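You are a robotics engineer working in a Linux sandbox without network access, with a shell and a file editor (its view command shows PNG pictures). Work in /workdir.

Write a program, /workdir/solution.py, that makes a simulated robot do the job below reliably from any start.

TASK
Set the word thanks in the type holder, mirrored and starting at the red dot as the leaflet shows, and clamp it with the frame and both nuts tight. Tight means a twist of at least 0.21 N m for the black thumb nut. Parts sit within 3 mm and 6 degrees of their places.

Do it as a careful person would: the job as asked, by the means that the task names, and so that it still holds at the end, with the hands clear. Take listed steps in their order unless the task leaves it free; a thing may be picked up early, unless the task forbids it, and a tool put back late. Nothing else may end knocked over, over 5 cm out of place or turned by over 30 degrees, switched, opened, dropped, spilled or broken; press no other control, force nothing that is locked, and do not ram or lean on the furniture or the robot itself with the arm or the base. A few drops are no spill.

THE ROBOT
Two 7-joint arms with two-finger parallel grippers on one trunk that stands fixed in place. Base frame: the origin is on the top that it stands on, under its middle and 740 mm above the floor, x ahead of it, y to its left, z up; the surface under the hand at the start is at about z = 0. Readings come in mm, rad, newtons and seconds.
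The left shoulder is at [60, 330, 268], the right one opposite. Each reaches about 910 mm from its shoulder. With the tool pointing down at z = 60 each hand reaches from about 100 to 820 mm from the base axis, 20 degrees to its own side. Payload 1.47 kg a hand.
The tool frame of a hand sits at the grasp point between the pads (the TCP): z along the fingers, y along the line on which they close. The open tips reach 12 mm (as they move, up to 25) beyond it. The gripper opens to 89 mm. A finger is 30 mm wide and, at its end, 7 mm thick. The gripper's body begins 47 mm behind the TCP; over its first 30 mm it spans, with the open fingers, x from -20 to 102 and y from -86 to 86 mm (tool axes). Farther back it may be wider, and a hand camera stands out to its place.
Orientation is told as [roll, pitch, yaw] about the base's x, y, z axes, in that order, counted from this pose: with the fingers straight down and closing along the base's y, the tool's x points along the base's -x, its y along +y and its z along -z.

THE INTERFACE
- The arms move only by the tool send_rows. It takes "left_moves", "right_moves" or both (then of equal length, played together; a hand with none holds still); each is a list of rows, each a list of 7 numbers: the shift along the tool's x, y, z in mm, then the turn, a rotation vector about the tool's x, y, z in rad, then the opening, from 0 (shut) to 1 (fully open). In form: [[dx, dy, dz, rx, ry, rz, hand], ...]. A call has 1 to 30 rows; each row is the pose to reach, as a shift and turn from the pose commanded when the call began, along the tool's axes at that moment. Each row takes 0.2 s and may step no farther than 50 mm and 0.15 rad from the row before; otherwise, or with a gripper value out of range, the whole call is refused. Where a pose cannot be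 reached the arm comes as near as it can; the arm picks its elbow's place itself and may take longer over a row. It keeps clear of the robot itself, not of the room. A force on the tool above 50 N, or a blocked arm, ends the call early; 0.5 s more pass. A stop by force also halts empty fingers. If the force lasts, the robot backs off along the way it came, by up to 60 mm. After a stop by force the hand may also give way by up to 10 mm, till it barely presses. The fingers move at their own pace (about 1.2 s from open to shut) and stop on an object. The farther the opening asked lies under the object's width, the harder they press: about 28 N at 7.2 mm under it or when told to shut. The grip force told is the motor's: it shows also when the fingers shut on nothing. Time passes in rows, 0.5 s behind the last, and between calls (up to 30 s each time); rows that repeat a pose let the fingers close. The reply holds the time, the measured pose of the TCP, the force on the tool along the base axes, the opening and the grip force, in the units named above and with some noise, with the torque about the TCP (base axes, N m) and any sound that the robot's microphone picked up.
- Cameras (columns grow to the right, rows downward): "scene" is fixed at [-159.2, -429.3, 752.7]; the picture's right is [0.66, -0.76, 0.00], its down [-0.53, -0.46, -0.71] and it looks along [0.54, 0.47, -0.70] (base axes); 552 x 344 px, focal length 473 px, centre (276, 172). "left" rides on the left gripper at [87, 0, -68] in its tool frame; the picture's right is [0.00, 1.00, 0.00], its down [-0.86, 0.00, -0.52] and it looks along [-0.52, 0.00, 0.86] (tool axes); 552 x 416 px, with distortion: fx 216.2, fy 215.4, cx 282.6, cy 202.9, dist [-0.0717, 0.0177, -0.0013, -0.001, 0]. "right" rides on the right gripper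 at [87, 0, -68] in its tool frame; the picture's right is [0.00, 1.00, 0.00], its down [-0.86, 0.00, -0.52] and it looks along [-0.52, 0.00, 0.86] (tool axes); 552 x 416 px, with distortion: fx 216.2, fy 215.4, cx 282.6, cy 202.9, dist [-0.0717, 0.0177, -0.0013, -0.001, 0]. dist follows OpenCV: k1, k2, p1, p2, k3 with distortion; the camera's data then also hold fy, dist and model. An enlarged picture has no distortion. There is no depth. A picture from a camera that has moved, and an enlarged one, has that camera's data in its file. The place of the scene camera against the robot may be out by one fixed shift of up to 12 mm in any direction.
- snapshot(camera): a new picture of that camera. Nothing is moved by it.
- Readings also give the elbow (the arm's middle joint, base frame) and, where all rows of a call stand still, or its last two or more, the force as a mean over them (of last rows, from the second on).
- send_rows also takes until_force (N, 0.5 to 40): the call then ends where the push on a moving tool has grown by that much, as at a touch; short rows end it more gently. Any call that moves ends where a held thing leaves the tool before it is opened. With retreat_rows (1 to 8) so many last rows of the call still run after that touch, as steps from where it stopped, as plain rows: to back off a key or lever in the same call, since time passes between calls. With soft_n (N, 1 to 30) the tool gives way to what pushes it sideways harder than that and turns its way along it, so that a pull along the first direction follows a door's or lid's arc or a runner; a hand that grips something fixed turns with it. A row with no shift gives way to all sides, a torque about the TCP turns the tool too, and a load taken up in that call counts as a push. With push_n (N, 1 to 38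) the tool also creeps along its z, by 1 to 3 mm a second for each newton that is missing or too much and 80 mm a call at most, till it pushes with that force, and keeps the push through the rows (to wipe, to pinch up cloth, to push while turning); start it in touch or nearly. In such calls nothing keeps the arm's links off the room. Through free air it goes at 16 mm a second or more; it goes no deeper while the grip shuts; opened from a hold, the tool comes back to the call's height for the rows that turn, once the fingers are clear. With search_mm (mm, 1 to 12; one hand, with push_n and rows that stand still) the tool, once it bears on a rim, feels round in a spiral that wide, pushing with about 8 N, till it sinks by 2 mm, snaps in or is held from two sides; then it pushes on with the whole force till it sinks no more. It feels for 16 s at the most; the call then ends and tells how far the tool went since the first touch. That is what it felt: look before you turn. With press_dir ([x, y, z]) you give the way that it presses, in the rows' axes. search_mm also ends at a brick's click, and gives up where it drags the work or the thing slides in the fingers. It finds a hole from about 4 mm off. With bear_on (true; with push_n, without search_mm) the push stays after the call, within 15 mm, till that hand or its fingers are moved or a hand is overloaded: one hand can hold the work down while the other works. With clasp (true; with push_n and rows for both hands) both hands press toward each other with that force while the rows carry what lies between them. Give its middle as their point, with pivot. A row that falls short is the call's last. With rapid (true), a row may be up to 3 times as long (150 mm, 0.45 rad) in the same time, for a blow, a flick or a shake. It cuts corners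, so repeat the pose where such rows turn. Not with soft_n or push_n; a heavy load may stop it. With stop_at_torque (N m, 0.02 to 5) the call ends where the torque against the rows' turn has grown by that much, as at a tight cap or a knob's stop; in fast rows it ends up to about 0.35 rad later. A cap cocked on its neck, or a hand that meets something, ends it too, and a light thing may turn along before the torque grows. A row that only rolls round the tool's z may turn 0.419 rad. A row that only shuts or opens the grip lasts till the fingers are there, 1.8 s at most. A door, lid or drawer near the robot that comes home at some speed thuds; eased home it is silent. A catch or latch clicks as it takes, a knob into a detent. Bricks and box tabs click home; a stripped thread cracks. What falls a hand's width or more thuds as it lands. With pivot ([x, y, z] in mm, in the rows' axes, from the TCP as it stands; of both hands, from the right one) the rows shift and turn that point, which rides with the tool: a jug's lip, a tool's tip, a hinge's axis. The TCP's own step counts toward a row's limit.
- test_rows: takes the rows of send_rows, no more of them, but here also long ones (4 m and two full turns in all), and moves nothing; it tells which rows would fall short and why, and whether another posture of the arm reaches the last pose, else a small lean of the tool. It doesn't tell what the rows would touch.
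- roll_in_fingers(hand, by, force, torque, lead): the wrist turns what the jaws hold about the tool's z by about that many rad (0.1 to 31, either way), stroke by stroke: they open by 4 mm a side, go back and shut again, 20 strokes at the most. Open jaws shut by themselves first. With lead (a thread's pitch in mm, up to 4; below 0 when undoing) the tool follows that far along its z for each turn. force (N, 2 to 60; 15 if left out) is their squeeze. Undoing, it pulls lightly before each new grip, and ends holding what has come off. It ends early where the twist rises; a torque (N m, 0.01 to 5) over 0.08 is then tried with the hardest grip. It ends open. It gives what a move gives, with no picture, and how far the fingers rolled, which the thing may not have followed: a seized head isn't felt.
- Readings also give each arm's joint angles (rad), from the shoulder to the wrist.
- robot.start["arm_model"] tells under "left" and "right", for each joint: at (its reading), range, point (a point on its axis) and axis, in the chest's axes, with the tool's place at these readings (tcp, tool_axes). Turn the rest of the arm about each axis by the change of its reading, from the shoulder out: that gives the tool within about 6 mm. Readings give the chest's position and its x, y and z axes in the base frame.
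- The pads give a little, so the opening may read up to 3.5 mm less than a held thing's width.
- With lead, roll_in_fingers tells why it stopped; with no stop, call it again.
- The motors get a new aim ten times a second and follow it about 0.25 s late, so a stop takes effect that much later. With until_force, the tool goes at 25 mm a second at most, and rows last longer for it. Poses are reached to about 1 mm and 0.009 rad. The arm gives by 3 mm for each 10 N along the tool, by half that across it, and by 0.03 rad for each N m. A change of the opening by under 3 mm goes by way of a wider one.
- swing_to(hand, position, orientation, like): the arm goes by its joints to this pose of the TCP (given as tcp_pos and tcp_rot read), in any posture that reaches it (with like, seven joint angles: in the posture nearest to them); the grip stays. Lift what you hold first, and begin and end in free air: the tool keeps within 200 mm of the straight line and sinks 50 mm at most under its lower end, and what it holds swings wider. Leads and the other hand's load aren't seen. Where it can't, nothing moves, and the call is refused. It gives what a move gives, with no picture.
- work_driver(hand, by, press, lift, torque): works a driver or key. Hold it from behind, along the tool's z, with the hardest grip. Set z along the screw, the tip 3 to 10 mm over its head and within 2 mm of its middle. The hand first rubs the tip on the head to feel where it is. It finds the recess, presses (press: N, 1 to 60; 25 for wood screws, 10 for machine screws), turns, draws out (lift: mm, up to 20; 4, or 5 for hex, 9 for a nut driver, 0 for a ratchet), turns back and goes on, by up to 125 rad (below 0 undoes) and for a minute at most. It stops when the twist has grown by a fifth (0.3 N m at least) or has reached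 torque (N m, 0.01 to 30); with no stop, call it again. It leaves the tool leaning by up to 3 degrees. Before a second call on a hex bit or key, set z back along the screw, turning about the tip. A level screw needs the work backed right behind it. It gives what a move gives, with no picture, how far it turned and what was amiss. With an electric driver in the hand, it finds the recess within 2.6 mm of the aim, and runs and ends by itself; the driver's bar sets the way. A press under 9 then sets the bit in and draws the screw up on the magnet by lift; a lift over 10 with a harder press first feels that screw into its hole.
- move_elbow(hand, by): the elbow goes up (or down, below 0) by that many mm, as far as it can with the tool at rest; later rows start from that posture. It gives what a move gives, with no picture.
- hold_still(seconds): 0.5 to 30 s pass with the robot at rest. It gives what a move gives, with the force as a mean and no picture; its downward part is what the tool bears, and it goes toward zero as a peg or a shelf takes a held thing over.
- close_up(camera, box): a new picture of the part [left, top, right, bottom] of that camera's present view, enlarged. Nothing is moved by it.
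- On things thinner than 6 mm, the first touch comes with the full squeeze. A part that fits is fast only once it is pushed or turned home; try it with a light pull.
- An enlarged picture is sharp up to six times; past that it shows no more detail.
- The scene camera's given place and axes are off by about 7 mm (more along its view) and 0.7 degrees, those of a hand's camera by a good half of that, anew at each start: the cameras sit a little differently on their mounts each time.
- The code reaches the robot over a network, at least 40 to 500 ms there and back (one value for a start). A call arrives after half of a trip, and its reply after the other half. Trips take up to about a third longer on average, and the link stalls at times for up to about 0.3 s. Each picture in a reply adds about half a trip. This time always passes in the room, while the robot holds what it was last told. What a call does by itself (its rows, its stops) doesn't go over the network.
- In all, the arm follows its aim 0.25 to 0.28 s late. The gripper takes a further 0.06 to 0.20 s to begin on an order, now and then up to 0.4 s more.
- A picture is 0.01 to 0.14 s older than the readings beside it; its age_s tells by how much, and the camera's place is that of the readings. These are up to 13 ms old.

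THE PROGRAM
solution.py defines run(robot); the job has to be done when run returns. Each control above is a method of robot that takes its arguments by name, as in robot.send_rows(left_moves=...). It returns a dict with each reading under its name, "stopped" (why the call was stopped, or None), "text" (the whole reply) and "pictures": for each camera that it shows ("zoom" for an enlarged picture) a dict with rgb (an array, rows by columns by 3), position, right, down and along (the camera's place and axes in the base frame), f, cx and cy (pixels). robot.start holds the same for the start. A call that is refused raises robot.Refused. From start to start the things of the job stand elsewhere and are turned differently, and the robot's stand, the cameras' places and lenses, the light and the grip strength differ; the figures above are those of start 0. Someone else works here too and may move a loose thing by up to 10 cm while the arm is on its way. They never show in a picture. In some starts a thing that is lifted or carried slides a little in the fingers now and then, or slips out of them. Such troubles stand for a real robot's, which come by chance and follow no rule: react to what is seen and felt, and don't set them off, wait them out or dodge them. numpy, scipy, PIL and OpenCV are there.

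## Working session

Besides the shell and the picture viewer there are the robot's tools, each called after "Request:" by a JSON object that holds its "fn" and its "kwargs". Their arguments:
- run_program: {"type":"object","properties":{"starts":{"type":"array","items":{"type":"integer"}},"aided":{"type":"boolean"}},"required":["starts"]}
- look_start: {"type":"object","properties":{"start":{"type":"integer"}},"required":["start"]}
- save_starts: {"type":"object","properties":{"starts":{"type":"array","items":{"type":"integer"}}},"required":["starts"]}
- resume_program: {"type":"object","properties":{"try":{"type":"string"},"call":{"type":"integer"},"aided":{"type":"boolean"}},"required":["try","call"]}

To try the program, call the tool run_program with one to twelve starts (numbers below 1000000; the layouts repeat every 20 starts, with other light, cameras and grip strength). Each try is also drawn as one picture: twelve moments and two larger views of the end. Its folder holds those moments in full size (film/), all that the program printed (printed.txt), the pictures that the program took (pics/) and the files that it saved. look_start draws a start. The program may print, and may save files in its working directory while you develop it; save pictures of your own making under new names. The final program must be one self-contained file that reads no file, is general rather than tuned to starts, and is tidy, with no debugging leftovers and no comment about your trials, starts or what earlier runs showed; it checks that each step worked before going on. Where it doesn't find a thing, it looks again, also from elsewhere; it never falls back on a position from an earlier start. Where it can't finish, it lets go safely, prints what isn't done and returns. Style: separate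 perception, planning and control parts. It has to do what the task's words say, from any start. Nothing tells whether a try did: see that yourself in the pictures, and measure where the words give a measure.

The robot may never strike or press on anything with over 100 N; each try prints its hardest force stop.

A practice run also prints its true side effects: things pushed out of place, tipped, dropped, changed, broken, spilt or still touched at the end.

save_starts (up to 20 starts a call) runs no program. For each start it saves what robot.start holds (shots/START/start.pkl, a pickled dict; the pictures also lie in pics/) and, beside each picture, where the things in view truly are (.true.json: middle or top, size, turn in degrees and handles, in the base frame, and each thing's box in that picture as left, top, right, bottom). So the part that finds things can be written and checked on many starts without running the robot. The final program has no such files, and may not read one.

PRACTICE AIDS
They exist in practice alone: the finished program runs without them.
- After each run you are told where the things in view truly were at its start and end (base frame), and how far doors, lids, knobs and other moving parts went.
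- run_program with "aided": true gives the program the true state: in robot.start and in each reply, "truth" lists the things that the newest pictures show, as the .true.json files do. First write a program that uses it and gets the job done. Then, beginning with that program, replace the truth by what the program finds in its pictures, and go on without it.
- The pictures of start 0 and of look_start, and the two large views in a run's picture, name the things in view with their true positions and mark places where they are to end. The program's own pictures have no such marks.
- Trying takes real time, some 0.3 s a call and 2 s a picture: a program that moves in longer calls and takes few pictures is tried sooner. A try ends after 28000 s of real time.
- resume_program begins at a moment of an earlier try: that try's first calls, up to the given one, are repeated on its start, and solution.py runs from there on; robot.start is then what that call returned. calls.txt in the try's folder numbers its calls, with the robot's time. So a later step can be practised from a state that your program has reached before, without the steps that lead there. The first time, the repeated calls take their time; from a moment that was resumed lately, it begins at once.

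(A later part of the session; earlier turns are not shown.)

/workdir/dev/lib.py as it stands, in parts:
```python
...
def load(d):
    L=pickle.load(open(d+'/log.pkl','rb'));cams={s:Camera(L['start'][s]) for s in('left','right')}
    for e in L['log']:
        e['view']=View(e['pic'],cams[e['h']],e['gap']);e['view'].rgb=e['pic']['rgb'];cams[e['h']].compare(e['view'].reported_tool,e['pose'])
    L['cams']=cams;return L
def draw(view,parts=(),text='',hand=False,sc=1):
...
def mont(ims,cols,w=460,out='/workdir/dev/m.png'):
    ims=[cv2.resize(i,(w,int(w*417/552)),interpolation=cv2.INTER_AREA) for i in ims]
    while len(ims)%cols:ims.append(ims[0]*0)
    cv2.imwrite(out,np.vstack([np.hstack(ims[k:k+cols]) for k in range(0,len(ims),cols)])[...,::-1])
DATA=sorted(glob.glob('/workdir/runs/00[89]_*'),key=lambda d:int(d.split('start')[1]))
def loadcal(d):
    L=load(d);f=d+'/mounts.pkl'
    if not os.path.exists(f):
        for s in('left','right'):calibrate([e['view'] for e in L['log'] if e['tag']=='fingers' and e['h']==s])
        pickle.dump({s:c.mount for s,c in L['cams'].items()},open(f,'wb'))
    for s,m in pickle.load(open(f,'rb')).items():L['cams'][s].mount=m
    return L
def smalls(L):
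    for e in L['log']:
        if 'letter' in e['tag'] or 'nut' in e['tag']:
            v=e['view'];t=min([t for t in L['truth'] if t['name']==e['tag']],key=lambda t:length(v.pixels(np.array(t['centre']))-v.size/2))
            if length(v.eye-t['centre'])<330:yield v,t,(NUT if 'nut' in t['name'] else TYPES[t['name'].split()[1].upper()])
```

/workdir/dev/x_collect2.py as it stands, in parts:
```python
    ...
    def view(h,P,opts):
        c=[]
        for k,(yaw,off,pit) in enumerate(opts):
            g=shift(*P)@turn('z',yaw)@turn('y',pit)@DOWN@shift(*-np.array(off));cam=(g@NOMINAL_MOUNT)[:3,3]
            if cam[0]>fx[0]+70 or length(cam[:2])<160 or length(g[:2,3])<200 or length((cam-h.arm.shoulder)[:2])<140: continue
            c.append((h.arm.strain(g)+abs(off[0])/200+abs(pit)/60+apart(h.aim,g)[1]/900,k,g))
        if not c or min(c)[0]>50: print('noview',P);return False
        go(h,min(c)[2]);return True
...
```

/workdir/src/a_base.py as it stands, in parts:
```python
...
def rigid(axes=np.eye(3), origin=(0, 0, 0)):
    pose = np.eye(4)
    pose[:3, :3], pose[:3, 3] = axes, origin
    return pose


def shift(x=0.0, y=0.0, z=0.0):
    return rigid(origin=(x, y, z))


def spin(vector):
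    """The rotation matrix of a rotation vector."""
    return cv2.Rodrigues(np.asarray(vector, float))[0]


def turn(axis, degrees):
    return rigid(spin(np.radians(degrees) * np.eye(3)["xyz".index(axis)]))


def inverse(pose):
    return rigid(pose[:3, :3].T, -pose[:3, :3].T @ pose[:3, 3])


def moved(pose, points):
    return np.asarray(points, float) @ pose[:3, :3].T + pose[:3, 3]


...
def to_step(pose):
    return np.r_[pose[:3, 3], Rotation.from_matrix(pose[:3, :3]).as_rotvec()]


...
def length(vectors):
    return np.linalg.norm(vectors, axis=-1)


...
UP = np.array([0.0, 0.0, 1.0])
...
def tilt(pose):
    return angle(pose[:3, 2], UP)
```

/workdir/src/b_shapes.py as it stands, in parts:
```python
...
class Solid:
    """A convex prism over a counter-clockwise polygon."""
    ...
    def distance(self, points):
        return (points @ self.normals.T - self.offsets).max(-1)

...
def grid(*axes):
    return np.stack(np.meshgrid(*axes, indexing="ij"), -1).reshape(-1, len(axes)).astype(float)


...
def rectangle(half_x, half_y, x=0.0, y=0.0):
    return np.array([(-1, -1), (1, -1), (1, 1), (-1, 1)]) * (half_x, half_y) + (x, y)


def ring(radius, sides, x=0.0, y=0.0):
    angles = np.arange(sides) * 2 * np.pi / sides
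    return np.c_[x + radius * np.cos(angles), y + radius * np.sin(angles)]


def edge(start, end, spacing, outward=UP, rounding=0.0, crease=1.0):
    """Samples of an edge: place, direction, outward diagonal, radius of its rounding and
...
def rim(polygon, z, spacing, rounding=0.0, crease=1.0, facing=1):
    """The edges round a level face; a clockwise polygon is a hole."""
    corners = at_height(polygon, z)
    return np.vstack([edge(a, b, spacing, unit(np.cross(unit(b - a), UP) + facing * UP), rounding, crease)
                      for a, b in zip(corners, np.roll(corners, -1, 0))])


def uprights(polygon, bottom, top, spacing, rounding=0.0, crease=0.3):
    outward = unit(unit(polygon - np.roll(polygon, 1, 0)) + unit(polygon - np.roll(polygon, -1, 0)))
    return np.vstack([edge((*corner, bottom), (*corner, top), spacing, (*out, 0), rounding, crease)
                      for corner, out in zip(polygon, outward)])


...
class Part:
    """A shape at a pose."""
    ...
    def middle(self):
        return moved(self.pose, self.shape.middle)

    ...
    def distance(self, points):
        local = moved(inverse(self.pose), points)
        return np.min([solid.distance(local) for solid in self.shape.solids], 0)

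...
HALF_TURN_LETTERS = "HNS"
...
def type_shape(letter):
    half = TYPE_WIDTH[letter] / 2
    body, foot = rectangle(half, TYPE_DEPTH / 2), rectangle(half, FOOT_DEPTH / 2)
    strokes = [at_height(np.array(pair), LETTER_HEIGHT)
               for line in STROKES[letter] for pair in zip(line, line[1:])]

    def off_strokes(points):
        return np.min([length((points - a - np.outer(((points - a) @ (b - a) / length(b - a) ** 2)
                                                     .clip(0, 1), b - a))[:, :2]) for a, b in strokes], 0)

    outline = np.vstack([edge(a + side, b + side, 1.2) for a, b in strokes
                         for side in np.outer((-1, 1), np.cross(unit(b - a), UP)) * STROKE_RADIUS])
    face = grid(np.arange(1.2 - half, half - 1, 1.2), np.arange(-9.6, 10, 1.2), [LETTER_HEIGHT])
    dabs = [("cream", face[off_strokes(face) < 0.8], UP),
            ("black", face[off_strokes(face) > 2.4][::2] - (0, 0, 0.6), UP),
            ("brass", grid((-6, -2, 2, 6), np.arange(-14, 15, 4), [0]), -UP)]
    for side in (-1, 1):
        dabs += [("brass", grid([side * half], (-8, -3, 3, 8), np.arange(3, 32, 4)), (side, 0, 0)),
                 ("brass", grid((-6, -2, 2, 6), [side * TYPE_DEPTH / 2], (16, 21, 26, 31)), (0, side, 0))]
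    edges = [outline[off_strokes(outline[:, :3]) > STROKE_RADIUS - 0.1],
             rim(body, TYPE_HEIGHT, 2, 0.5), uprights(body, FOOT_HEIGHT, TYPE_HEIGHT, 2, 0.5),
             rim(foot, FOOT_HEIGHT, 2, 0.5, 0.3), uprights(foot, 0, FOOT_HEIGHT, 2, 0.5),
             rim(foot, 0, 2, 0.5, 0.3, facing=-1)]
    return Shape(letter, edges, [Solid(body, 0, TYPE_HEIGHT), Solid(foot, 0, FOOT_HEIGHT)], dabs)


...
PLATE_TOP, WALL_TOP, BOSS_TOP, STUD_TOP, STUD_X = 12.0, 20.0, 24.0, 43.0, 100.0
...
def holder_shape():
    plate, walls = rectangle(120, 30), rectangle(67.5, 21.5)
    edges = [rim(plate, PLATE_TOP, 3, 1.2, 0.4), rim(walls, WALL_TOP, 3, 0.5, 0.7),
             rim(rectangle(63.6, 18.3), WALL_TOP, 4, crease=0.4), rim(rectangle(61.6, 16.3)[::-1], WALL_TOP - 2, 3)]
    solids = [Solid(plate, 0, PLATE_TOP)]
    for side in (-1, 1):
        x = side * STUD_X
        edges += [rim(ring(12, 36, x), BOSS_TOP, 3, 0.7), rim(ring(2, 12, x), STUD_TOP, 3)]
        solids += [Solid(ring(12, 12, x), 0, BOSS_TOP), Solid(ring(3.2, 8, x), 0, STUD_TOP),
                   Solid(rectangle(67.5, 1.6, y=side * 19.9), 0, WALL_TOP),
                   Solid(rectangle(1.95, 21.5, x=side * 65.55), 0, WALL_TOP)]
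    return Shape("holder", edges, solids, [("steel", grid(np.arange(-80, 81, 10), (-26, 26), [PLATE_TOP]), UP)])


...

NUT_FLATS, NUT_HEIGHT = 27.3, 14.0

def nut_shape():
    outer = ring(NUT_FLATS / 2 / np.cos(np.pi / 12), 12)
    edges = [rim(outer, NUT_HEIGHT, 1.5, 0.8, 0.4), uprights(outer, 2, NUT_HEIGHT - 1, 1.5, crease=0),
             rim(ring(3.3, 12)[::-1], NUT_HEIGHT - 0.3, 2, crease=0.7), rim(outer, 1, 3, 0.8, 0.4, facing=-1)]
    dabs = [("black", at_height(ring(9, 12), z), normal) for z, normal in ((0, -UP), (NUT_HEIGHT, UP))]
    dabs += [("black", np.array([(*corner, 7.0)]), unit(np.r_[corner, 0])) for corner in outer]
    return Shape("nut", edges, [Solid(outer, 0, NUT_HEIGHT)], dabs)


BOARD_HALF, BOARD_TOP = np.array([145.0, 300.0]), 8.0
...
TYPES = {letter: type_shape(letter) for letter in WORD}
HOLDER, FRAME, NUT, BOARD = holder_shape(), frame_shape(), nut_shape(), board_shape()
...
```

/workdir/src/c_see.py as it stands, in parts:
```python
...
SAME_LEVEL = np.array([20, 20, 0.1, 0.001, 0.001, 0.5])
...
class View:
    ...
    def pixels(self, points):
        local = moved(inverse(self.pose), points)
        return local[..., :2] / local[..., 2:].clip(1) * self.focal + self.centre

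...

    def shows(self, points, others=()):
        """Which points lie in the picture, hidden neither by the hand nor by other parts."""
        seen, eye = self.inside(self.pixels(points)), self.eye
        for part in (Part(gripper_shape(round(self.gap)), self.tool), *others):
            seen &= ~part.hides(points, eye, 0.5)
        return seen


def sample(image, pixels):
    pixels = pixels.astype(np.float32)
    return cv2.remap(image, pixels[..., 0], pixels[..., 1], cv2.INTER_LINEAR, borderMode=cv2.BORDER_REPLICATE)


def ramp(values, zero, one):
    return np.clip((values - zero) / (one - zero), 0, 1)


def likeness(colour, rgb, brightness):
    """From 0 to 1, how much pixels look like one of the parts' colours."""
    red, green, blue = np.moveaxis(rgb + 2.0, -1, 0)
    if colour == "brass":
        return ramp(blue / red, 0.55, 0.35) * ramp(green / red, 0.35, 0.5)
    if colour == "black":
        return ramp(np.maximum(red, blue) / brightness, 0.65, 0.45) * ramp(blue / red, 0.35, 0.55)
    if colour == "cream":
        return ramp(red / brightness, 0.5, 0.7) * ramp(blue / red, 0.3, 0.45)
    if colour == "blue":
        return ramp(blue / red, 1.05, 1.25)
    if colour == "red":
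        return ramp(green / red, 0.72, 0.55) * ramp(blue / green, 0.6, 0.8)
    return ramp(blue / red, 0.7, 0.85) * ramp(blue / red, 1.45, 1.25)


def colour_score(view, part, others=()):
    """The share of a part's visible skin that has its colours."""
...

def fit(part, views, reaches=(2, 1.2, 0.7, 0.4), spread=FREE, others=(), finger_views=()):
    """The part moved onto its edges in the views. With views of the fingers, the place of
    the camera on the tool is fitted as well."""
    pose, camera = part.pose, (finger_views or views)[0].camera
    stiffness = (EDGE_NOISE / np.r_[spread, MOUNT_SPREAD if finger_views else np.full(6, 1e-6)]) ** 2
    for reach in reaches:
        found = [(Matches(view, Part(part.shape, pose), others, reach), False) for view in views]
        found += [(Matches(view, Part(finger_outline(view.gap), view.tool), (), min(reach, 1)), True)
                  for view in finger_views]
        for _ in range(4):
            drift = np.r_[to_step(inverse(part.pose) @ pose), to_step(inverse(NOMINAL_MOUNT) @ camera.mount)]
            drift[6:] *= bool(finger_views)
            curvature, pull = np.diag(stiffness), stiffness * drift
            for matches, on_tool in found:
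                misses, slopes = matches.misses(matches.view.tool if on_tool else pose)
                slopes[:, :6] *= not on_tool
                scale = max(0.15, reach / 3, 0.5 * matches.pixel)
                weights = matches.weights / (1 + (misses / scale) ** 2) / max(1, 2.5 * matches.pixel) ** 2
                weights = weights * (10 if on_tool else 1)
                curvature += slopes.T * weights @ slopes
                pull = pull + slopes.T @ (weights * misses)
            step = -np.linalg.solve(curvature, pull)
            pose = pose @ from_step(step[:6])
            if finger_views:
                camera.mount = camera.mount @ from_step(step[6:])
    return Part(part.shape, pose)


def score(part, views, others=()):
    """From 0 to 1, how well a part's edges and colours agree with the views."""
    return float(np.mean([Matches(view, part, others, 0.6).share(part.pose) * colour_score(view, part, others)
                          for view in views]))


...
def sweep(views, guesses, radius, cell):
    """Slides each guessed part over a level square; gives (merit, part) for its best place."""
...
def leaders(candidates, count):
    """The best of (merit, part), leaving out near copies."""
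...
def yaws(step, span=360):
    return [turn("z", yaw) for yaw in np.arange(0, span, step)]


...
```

View /workdir/dev/m.png

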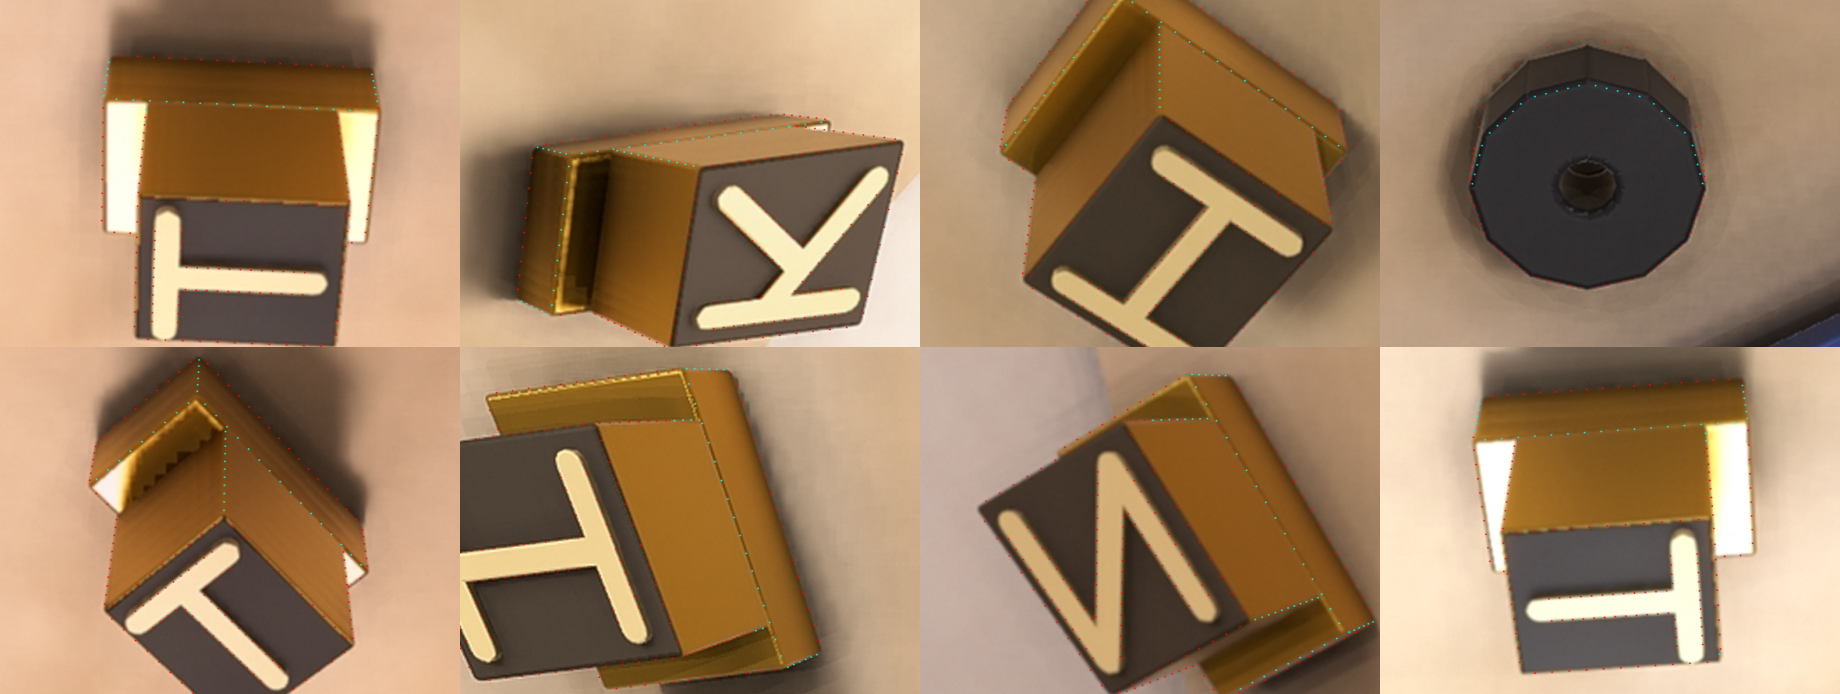

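```bash
cd /workdir && python3 - <<'E'
s=open('src/b_shapes.py').read()
a=s.index("    plate, walls = rectangle(120, 30)");b=s.index("    for side in (-1, 1):\n        x = side * STUD_X")
s=s[:a]+"""    edges = [rim(rectangle(119.5, 29.5), PLATE_TOP, 4), rim(rectangle(67.2, 21.2), WALL_TOP, 4),
             rim(rectangle(63.3, 18), WALL_TOP, 2.5), rim(rectangle(61.55, 16.25), WALL_TOP - 1.75, 3, crease=0.3)]
    solids = [Solid(rectangle(120, 30), 0, PLATE_TOP)]
"""+s[b:]
s=s.replace("rim(rectangle(61.55, 16.25), WALL_TOP","rim(rectangle(61.55, 16.25)[::-1], WALL_TOP")
s=s.replace("rim(ring(12, 36, x), BOSS_TOP, 3, 0.7), rim(ring(2, 12, x), STUD_TOP, 3)","rim(ring(11.65, 36, x), BOSS_TOP, 3), rim(ring(2, 24, x), STUD_TOP, 3)")
s=s.replace("uprights(outer, 2, NUT_HEIGHT - 1, 1.5, crease=0)","uprights(outer, 4, NUT_HEIGHT - 1, 1.5, crease=0)").replace("rim(outer, 1, 3, 0.8, 0.4, facing=-1)","rim(outer, 3, 2, 0.8, 0.4, facing=-1)")
open('src/b_shapes.py','w').write(s)
E
cat > dev/t_hold.py <<'E'
exec(open('dev/lib.py').read())
R=[];N=[]
for d in DATA:
    L=loadcal(d);t=[t for t in L['truth'] if 'holder' in t['name']][0]
    for v,tt,sh in smalls(L):
        z={15:8,7:0}.get(tt['centre'][2])
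        if z is None or sh is not NUT:continue
        g=Part(sh,shift(*tt['centre'][:2],z)@turn('z',tt['yaw']))
        a=fit(leaders(sweep([v],[g],4,.5),1)[0],[v],(.7,.4),SAME_LEVEL);b=fit(a,[v],(.7,.5,.4,.4))
        N.append([*(a.middle-g.middle)[:2],score(a,[v]),*(b.middle-g.middle),tilt(b.pose),score(b,[v])])
    if t['centre'][2]!=30:continue
    for e in L['log']:
        if e['tag']!='holder':continue
        v=e['view'];g=Part(HOLDER,shift(*t['centre'][:2],8)@turn('z',t['yaw']))
        a=fit(g,[v],(1.5,1.2,1.2,.7),SAME_LEVEL);b=fit(a,[v],(1.2,.7,.7,.4))
        R.append([*(to_step(inverse(a.pose)@b.pose)*[1,1,1,57,57,57]),score(a,[v]),score(b,[v])])
for r in map(np.array,(R,N)):print(len(r));print(r.mean(0));print(r.std(0));print(r.min(0));print(r.max(0))
E
python3 dev/t_hold.py
```

```text
32
[ 0.01 -0.25 -0.97 -0.64 -0.18  0.01  0.79  0.83]
[0.18 0.36 0.85 0.99 0.64 0.12 0.04 0.04]
[-0.36 -0.98 -2.93 -2.58 -1.51 -0.36  0.71  0.75]
[0.28 0.69 0.76 1.55 0.97 0.23 0.88 0.89]
20
[ 0.43 -0.42  0.84  0.59 -0.93 -1.01  0.93  0.85]
[0.49 0.78 0.02 0.72 0.89 0.61 0.42 0.01]
[-0.53 -1.89  0.78 -0.81 -3.12 -1.95  0.42  0.83]
[1.5  1.42 0.87 1.93 1.16 0.42 1.73 0.88]
```

```bash
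cd /workdir && sed -i 's/NUT_FLATS, NUT_HEIGHT = 27.3, 14.0/NUT_FLATS, NUT_HEIGHT = 27.1, 14.0/' src/b_shapes.py && cat >> src/c_see.py <<'E'


def best_of(parts, views, others=()):
    """(score, part) for the part that agrees best with the views."""
    return max(((score(part, views, others), part) for part in parts), key=lambda pair: pair[0])


def find_board(views):
    guesses = [Part(BOARD, shift(*WORK_MIDDLE) @ turn("z", yaw)) for yaw in range(-12, 13)]
    return best_of([fit(part, views, (6, 4, 3, 2), SAME_LEVEL) for part in leaders(sweep(views, guesses, 220, 4), 3)],
                   views)


def spot_bars(views, shape, level):
    """Likely places of the holder or the frame in wide views."""
    guesses = [Part(shape, shift(*WORK_MIDDLE, level) @ yaw) for yaw in yaws(3, 180)]
    parts = [fit(part, views, (4, 3, 2), SAME_LEVEL) for part in leaders(sweep(views, guesses, 300, 3), 6)]
    return sorted(parts, key=lambda part: -score(part, views))


def spot_small_things(view, known):
    """Places where a wide view shows a spot that stands out from the surface round it."""
    cell, height = 2.0, 18
    xs, ys = np.arange(0, 640, cell), np.arange(-640, 640, cell)
    points = grid(xs, ys, [height])
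    flat = sample(np.uint8(view.colours), view.pixels(points).reshape(len(xs), len(ys), 2))
    ratio = np.log((flat + 12.0) / (cv2.medianBlur(flat, 51) + 12.0))
    spots = (ratio[..., 2] < -0.6) | (ratio[..., 2] - ratio[..., 0] < -0.35)
    spots = cv2.morphologyEx(np.uint8(spots), cv2.MORPH_CLOSE, np.ones((3, 3)))
    spots[spots > 0] = view.shows(points[spots.ravel() > 0], known, 4)
    share = cv2.GaussianBlur(np.float32(cv2.morphologyEx(spots, cv2.MORPH_OPEN, np.ones((5, 5)))), (0, 0), 5)
    peaks = ((share == cv2.dilate(share, np.ones((15, 15)))) & (share > 0.25)).ravel()
    return points[peaks][np.argsort(-share.ravel()[peaks])]
E
sed -i 's/^FREE = /WORK_MIDDLE = (300, 0)\nFREE = /; s/def shows(self, points, others=()):/def shows(self, points, others=(), margin=0.5):/; s/seen &= ~part.hides(points, eye, 0.5)/seen \&= ~part.hides(points, eye, margin)/' src/c_see.py
cat > dev/t_survey.py <<'E'
exec(open('dev/lib.py').read())
import time
ims=[]
for d in DATA:
    L=loadcal(d);T=lambda k:[t for t in L['truth'] if k in t['name']][0]
    vs=[e['view'] for e in L['log'] if e['tag']=='wide'];t0=time.time()
    sb,B=find_board(vs);t1=time.time()
    H=spot_bars(vs,HOLDER,8);F=spot_bars(vs,FRAME,18);t2=time.time()
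    S=[spot_small_things(v,[H[0],F[0]]) for v in vs];A=np.vstack(S)
    sm=np.array([t['centre'] for t in L['truth'] if 'letter' in t['name'] or 'nut' in t['name']])
    D=length(sm[:,None,:2]-A[None,:,:2])
    e=lambda p,k:round(length(p.middle[:2]-T(k)['centre'][:2]))
    print(d[-2:],'B%.2f'%sb,e(B,'board'),'H',[(e(p,'holder'),round(score(p,vs),2)) for p in H[:2]],'F',[(e(p,'frame'),round(score(p,vs),2)) for p in F[:2]],D.min(1).round(),'false',(D.min(0)>25).sum(),'%.1f %.1f %.1f'%(t1-t0,t2-t1,time.time()-t2))
    im=draw(vs[0],[B,H[0],F[0]],d[-2:])
    for p in vs[0].pixels(S[0]):cv2.circle(im,tuple(map(int,p)),12,(255,0,255),1)
    ims.append(im)
mont(ims,4)
E
python3 dev/t_survey.py
```

```text
t0 B0.73 2 H [(2, 0.59), (11, 0.26)] F [(2, 0.65), (22, 0.08)] [3. 4. 2. 7. 7. 1. 0. 1.] false 0 0.2 1.9 0.1
t2 B0.77 1 H [(1, 0.74), (1, 0.26)] F [(0, 0.86), (25, 0.07)] [3. 2. 1. 2. 5. 8. 1. 2.] false 1 0.1 1.7 0.1
t3 B0.87 2 H [(1, 0.75), (231, 0.28)] F [(2, 0.67), (41, 0.04)] [2. 1. 0. 4. 6. 1. 1. 5.] false 8 0.2 1.7 0.1
t5 B0.78 1 H [(3, 0.64), (17, 0.2)] F [(1, 0.96), (21, 0.08)] [2. 2. 4. 1. 2. 4. 1. 1.] false 0 0.1 1.6 0.1
t6 B0.85 2 H [(1, 0.77), (10, 0.36)] F [(2, 0.85), (24, 0.08)] [ 3.  4.  3.  2. 10.  5.  0.  1.] false 9 0.2 1.7 0.1
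t7 B0.74 1 H [(3, 0.6), (12, 0.25)] F [(1, 0.95), (22, 0.09)] [4. 1. 2. 1. 7. 9. 1. 1.] false 0 0.1 1.7 0.1
12 B0.76 2 H [(3, 0.29), (13, 0.19)] F [(2, 0.94), (25, 0.07)] [4. 1. 1. 1. 9. 5. 1. 2.] false 0 0.1 1.8 0.1
14 B0.84 1 H [(4, 0.55), (11, 0.31)] F [(1, 0.83), (22, 0.1)] [1. 5. 7. 1. 1. 9. 1. 0.] false 0 0.2 1.8 0.1
16 B0.75 1 H [(2, 0.64), (12, 0.17)] F [(1, 0.56), (28, 0.07)] [1. 1. 2. 5. 4. 3. 2. 4.] false 0 0.2 1.8 0.1
18 B0.65 3 H [(1, 0.7), (9, 0.28)] F [(1, 0.74), (20, 0.06)] [4. 1. 4. 5. 3. 9. 2. 1.] false 9 0.2 1.9 0.1
19 B0.79 2 H [(3, 0.68), (11, 0.29)] F [(1, 0.91), (18, 0.1)] [ 4.  2.  1.  3. 10.  2.  1.  1.] false 27 0.1 1.9 0.1
```

View /workdir/dev/m.png

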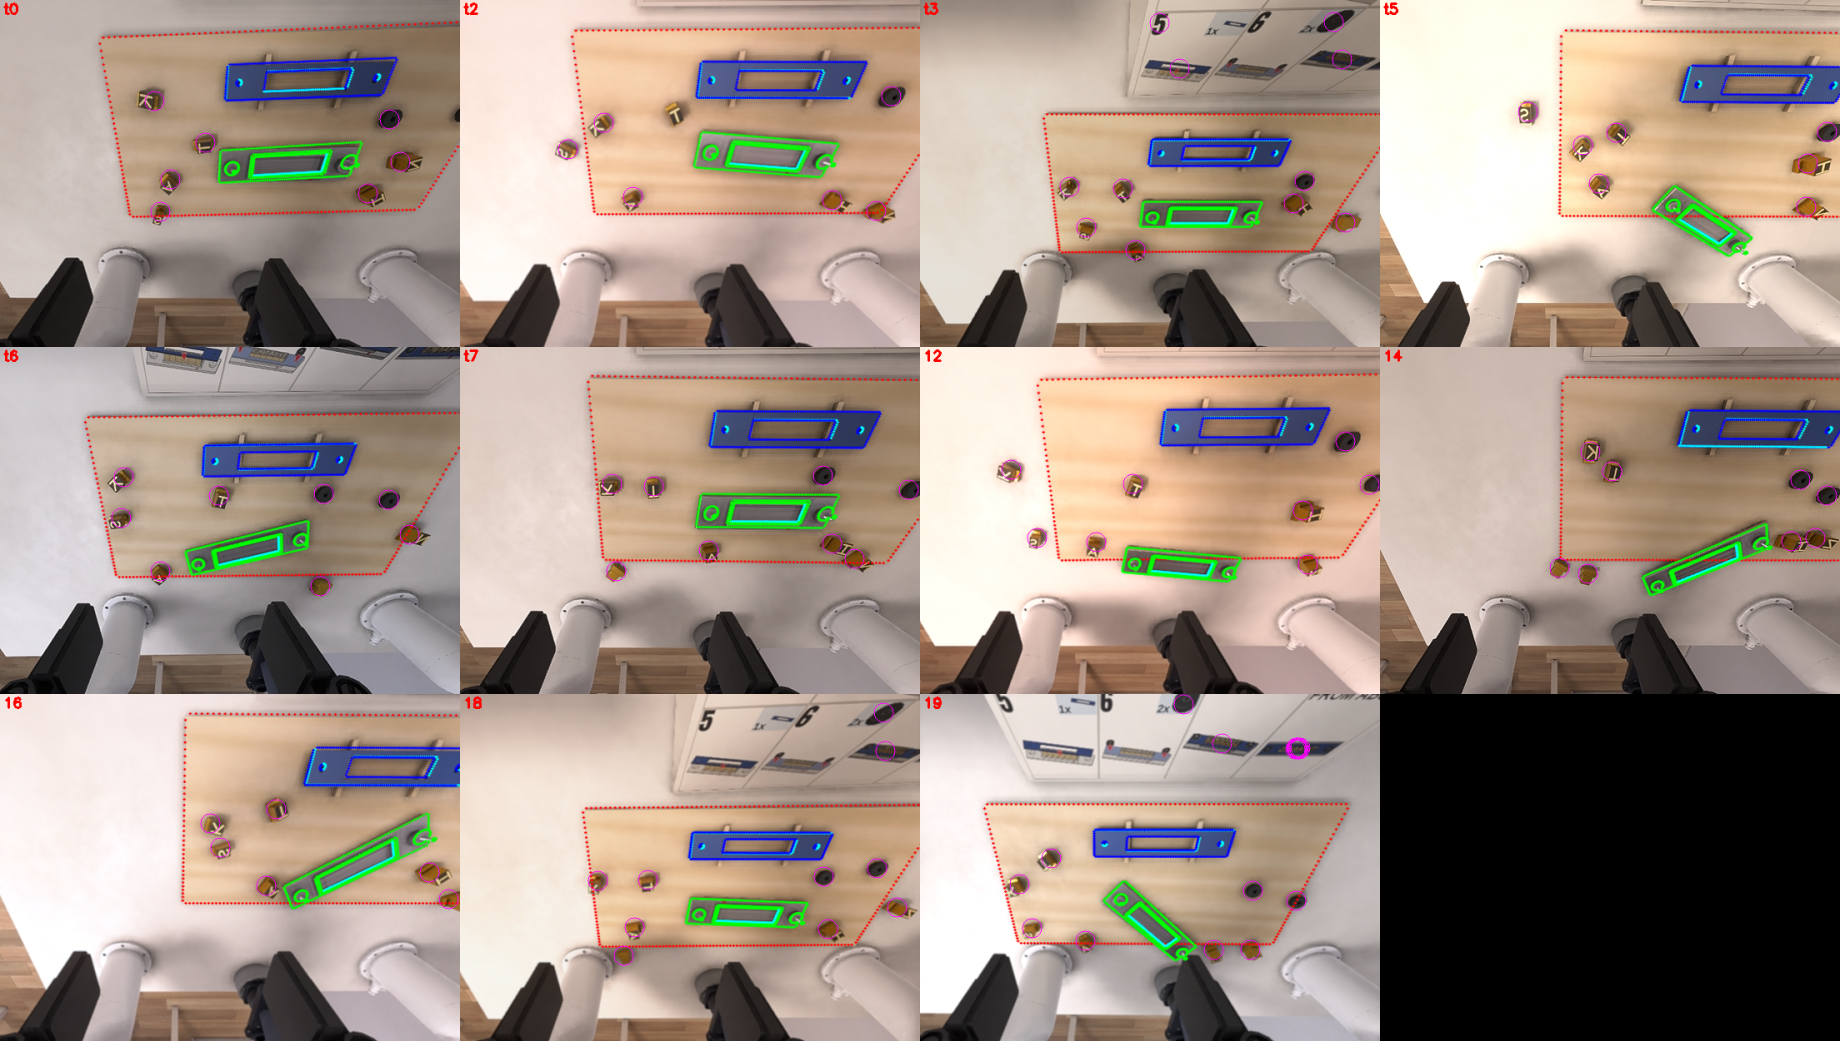

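```bash
cd /workdir && python3 - <<'E'
s=open('src/c_see.py').read()
s=s.replace("cv2.MORPH_CLOSE, np.ones((3, 3))","cv2.MORPH_CLOSE, np.ones((5, 5))").replace("(share > 0.25)","(share > 0.2)")
s+='''

def rested(shape, attitude, place, floor):
    """A part in an attitude with its middle over a place and its lowest corner on the floor."""
    pose = attitude @ shift(*-shape.middle)
    return Part(shape, shift(*place[:2], floor - moved(pose, shape.cloud)[:, 2].min()) @ pose)


def upright_attitudes(shape):
    return yaws(10, 30 if shape is NUT else 180 if shape.name in HALF_TURN_LETTERS else 360)


def fallen_attitudes(shape):
    if shape is NUT:
        return [yaw @ turn("x", 90) @ turn("z", 15) for yaw in yaws(10)] + [yaw @ turn("x", 180) for yaw in yaws(10, 30)]
    falls = [turn("y", 90), turn("x", 103), turn("x", 180), turn("y", -90), turn("x", -103)]
    return [yaw @ fall for fall in falls[:3 if shape.name in HALF_TURN_LETTERS else 5] for yaw in yaws(10)]


def leanings(part):
    """The part as it might lean over the board's edge."""
    half_x, half_y = np.ptp(part.shape.corners, axis=0)[:2] / 2
    shares = np.linspace(-0.8, 0.8, 5)
    heading = part.pose[:3, 0] if tilt(part.pose) < 45 else np.cross(part.pose[:3, 2], UP)
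    middle = shift(*part.middle) @ turn("z", np.degrees(np.arctan2(heading[1], heading[0])))
    return [Part(part.shape, middle @ rigid(spin(lean), (0, 0, rise)) @ inverse(middle) @ part.pose)
            for lean in grid(shares * min(0.6, BOARD_TOP / half_y), shares * min(0.6, BOARD_TOP / half_x),
                             np.array([-2, 0, 2]) / part.shape.radius) for rise in (-3, 3)]


def best_match(views, guesses, radius, others, count=5):
    """(score, part) for the best of the guesses after sliding and fitting them."""
    cell = 0.5 + guesses[0].shape.radius / 100
    parts = leaders(sweep(views, guesses, radius, cell), count)
    return best_of([fit(part, views, others=others) for part in parts], views, others)


def identify(views, place, floor, shapes, others=()):
    """(score, part) for the type or nut that the views show near a place."""
    found = []
    for attitudes in (upright_attitudes, fallen_attitudes):
        for kind in ([shape for shape in shapes if shape is not NUT], [shape for shape in shapes if shape is NUT]):
            guesses = [rested(shape, attitude, place, floor) for shape in kind for attitude in attitudes(shape)]
            if guesses:
                found.append(best_match(views, guesses, 18, others, 2 + len(kind)))
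        found.sort(key=lambda pair: -pair[0])
        if found[0][0] < SURE:
            found.append(best_match(views, leanings(found[0][1]), 10, others))
            found.sort(key=lambda pair: -pair[0])
        if found[0][0] > SURE:
            break
    return found[0]
'''
s=s.replace("WORK_MIDDLE = ","SURE, LIKELY = 0.78, 0.5  # scores\nWORK_MIDDLE = ")
s=s.replace("def fit(part, views, reaches=(2, 1.2, 0.7, 0.4)","def fit(part, views, reaches=(2, 1.5, 1.2, 0.7, 0.4)")
open('src/c_see.py','w').write(s)
E
cat > dev/t_id.py <<'E'
exec(open('dev/lib.py').read())
import time
ims=[];ok=[]
for d in DATA:
    L=loadcal(d);B=find_board([e['view'] for e in L['log'] if e['tag']=='wide'])[1]
    for v,t,sh in smalls(L):
        P=np.array(t['centre'])+np.random.uniform(-7,7,3);t0=time.time()
        s,p=identify([v],P,8*(B.distance(np.r_[P[:2],4])<0),[*TYPES.values(),NUT]);e=length(p.middle-t['centre'])
        if p.shape is not sh or e>3 or s<.8 or tilt(p.pose)>5:
            print(d[-2:],sh.name,p.shape.name,'%.2f col %.2f e %.1f tilt %.0f t %.1f'%(s,colour_score(v,p),e,tilt(p.pose),time.time()-t0));ims.append(draw(v,[p],sc=2)[150:680,200:900])
        else:ok.append((s,e,time.time()-t0))
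print(len(ok),np.min(ok,0),np.max(ok,0));mont(ims,4)
E
python3 dev/t_id.py
```

```text
t2 nut nut 0.85 col 0.94 e 0.7 tilt 29 t 0.4
t3 N N 0.94 col 0.98 e 1.4 tilt 90 t 0.9
t6 H H 0.90 col 0.97 e 2.2 tilt 92 t 0.9
t7 S T 0.23 col 0.47 e 32.3 tilt 26 t 1.0
12 N N 0.96 col 0.99 e 0.9 tilt 18 t 0.4
14 A A 0.82 col 0.89 e 1.7 tilt 89 t 0.9
14 S N 0.21 col 0.48 e 9.2 tilt 8 t 1.1
16 T T 0.94 col 0.99 e 3.2 tilt 1 t 0.2
16 nut nut 0.59 col 0.94 e 1.6 tilt 82 t 1.0
18 S S 0.94 col 0.98 e 1.1 tilt 90 t 0.9
19 H T 0.69 col 0.94 e 8.4 tilt 2 t 1.0
19 N N 0.70 col 0.98 e 23.6 tilt 19 t 1.1
76 [0.84 0.37 0.21] [0.98 2.94 0.27]
```

View /workdir/dev/m.png

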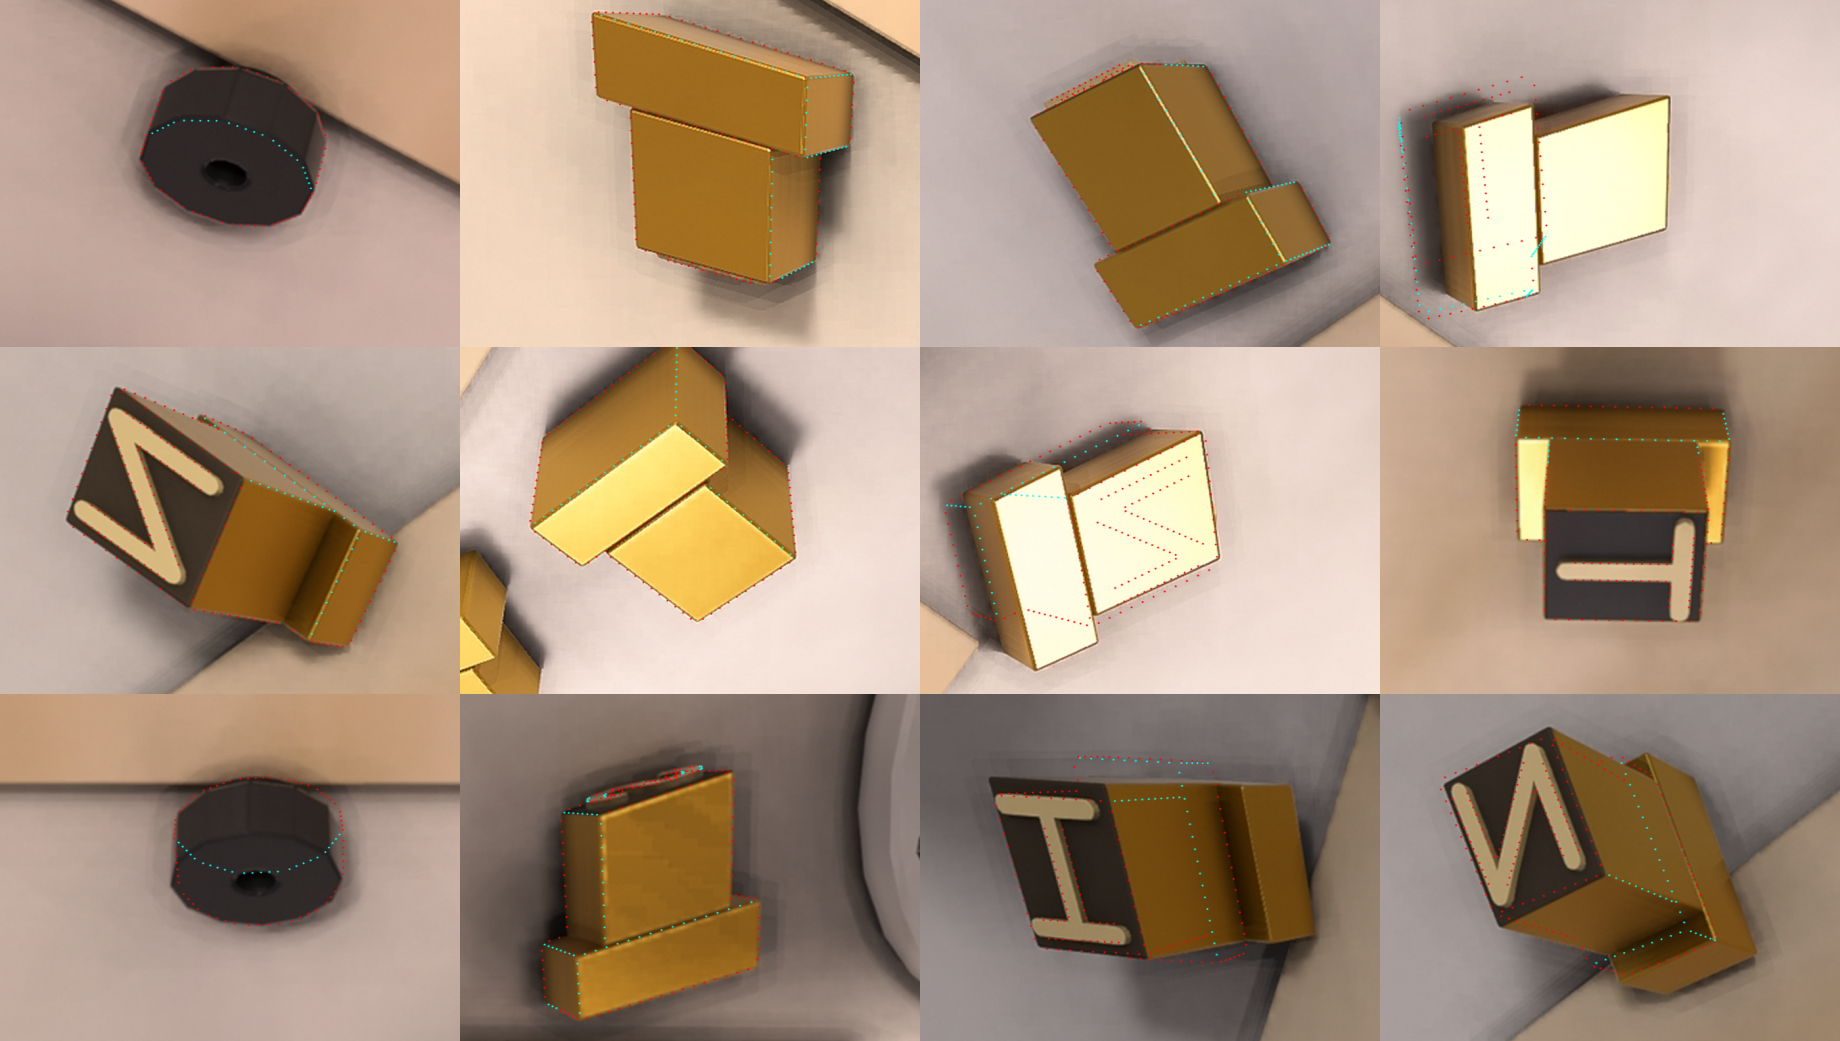

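```bash
cd /workdir && python3 - <<'E'
s=open('src/c_see.py').read()
s=s.replace("""        return ramp(blue / red, 0.55, 0.35) * ramp(green / red, 0.35, 0.5)
""","""        glare = ramp(red / min(brightness, 220), 1.0, 1.1)
        return np.maximum(glare, ramp(blue / red, 0.58, 0.38) * ramp(green / red, 0.35, 0.5))
""")
a=s.index('def leanings(');b=s.index('def best_match(')
s=s[:a]+'''def brink(board, place):
    """The point of the board's upper edge next to a place, with x pointing off the board."""
    sides = [board.pose @ turn("z", 90 * k) @ shift(BOARD_HALF[k % 2], 0, BOARD_TOP) for k in range(4)]
    side = max(sides, key=lambda side: moved(inverse(side), place)[0])
    return side @ shift(y=moved(inverse(side), place)[1])


def beyond_board(board, place):
    return moved(inverse(brink(board, place)), place)[0]


def tipped(part, board):
    """A part that stands level with the board's top, tipped over its edge down to the table."""
    hinge = brink(board, part.middle)
    points = moved(inverse(hinge) @ part.pose, part.shape.cloud)
    lean = np.degrees(np.arcsin(BOARD_TOP / points[points[:, 2] < 0.5, 0].max(initial=2 * BOARD_TOP)))
    return Part(part.shape, hinge @ turn("y", lean) @ inverse(hinge) @ part.pose)


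def ways_to_rest(shape, attitude, place, board):
    beyond = beyond_board(board, place)
    ways = [rested(shape, attitude, place, BOARD_TOP * (beyond < 5))]
    if -12 < beyond < 30:
        ways += [tipped(rested(shape, attitude, moved(brink(board, place), (out, 0, 0)), BOARD_TOP), board)
                 for out in (1, 9)]
    return ways


'''+s[b:]
a=s.index('def identify(')
s=s[:a]+'''def identify(views, place, board, shapes, others=()):
    """(score, part) for the type or nut that the views show near a place."""
    found = []
    for attitudes in (upright_attitudes, fallen_attitudes):
        for shape in shapes:
            guesses = [way for attitude in attitudes(shape) for way in ways_to_rest(shape, attitude, place, board)]
            found.append(best_match(views, guesses, 18, others))
        found.sort(key=lambda pair: -pair[0])
        if found[0][0] > SURE:
            break
    return found[0]
'''
s=s.replace("others, count=5)","others, count=3)")
open('src/c_see.py','w').write(s)
E
sed -i 's/P,8\*(B.distance(np.r_\[P\[:2\],4\])<0),/P,B,/' dev/t_id.py; python3 dev/t_id.py
```

```text
t2 nut nut 0.85 col 0.94 e 0.7 tilt 29 t 0.7
t3 N N 0.94 col 0.98 e 1.4 tilt 90 t 2.8
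t6 H A 0.90 col 0.98 e 1.2 tilt 91 t 1.3
t7 S S 0.88 col 0.97 e 2.0 tilt 89 t 2.7
12 N N 0.96 col 0.99 e 0.9 tilt 18 t 0.8
14 A A 0.91 col 0.99 e 1.7 tilt 89 t 1.4
14 S S 0.92 col 0.97 e 1.9 tilt 89 t 2.8
16 T T 0.94 col 0.99 e 3.2 tilt 1 t 0.5
16 nut nut 0.69 col 0.94 e 1.2 tilt 27 t 2.7
18 S S 0.94 col 0.98 e 1.1 tilt 90 t 2.6
19 H H 0.93 col 0.99 e 0.6 tilt 17 t 0.7
19 N N 0.96 col 0.99 e 0.8 tilt 23 t 0.7
76 [0.84 0.36 0.43] [0.97 2.77 0.8 ]
```

```bash
cd /workdir
python3 - <<'E'
exec(open('dev/lib.py').read())
L=loadcal(DATA[-1]);ims=[]
def flat(v,z,x0,y0,n=240,c=1.):
    P=grid(x0+n*c/2-np.arange(n*2)*c/2,y0+n*c/2-np.arange(n*2)*c/2,[z]);im=sample(v.rgb,v.pixels(P).reshape(2*n,2*n,2))
    for k in range(0,2*n,40):im[k,::4]=im[::4,k]=(255,0,0) if k!=n else (0,255,0)
    return im
W=[e['view'] for e in L['log'] if e['tag']=='mid']
ims=[flat(W[0],18,355,90)]
L=loadcal(DATA[1])
ims+=[flat(e['view'],10,40,0) for e in L['log'] if e['tag']=='wide']
a=cv2.imread('runs/010_start18/pics/010_left.png')[:160,:160,::-1];b=cv2.imread('runs/010_start18/pics/026_right.png')[:160,-160:,::-1];c=cv2.imread('shots/0/pics/000_scene.png')[180:340,40:200,::-1]
cv2.imwrite('dev/m.png',np.vstack([np.hstack(ims),np.hstack([cv2.resize(i,(480,480)) for i in(a,b,c)])])[...,::-1])
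E
```

```text
(no output)
```

View /workdir/dev/m.png

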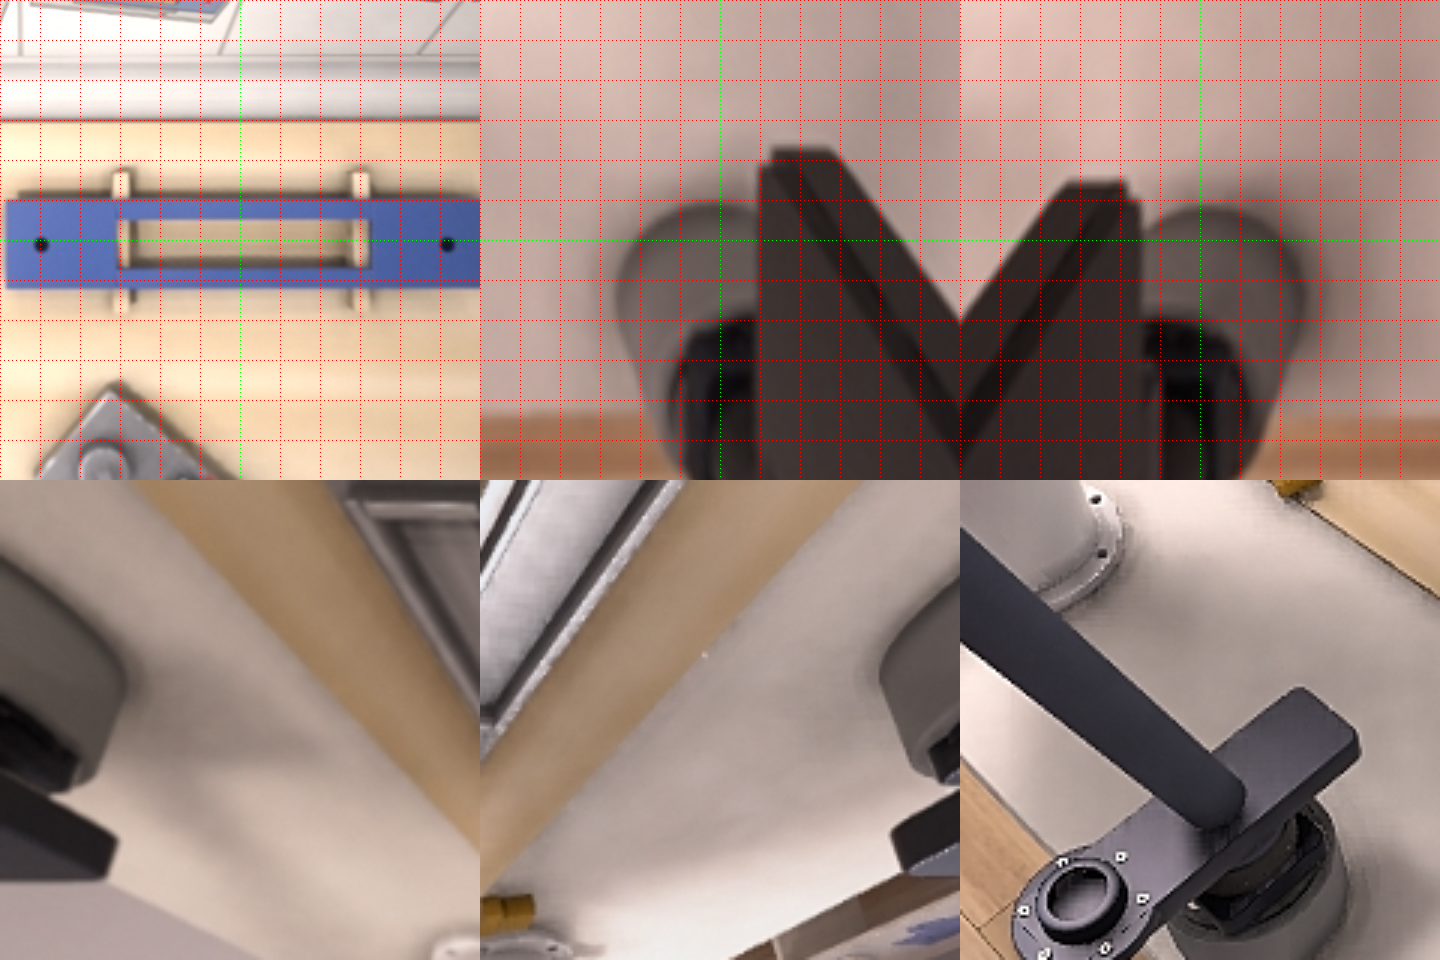

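```bash
cd /workdir && python3 - <<'E'
exec(open('dev/lib.py').read())
L=pickle.load(open('runs/010_start18/log.pkl','rb'));L.append(pickle.load(open('shots/0/start.pkl','rb'))['pictures']['scene'])
def aty(k,u,v,y):
    p=L[k];K=np.array([[p['f'],0,p['cx']],[0,p.get('fy',p['f']),p['cy']],[0,0,1]])
    a,b=cv2.undistortPoints(np.float64([[[u,v]]]),K,np.array(p.get('dist',[0.]*5)))[0,0]
    c,d=np.array(p['position']),np.array(p['right'])*a+np.array(p['down'])*b+np.array(p['along'])
    return (c+d*(y-c[1])/d[1]).round()
print(aty(0,39,122,-18),aty(0,36,133,-18),aty(3,529.5,118,18),aty(3,531,130,18),aty(6,163,257,0),aty(6,153,249,18),aty(6,126,288,0),aty(6,42,210,0))
E
```

```text
[ 90. -18. 103.] [ 90. -18. 116.] [83. 18. 98.] [ 86.  18. 113.] [ 58.   0. 118.] [ 54.  18. 128.] [-16.   0. 116.] [-69.   0. 345.]
```

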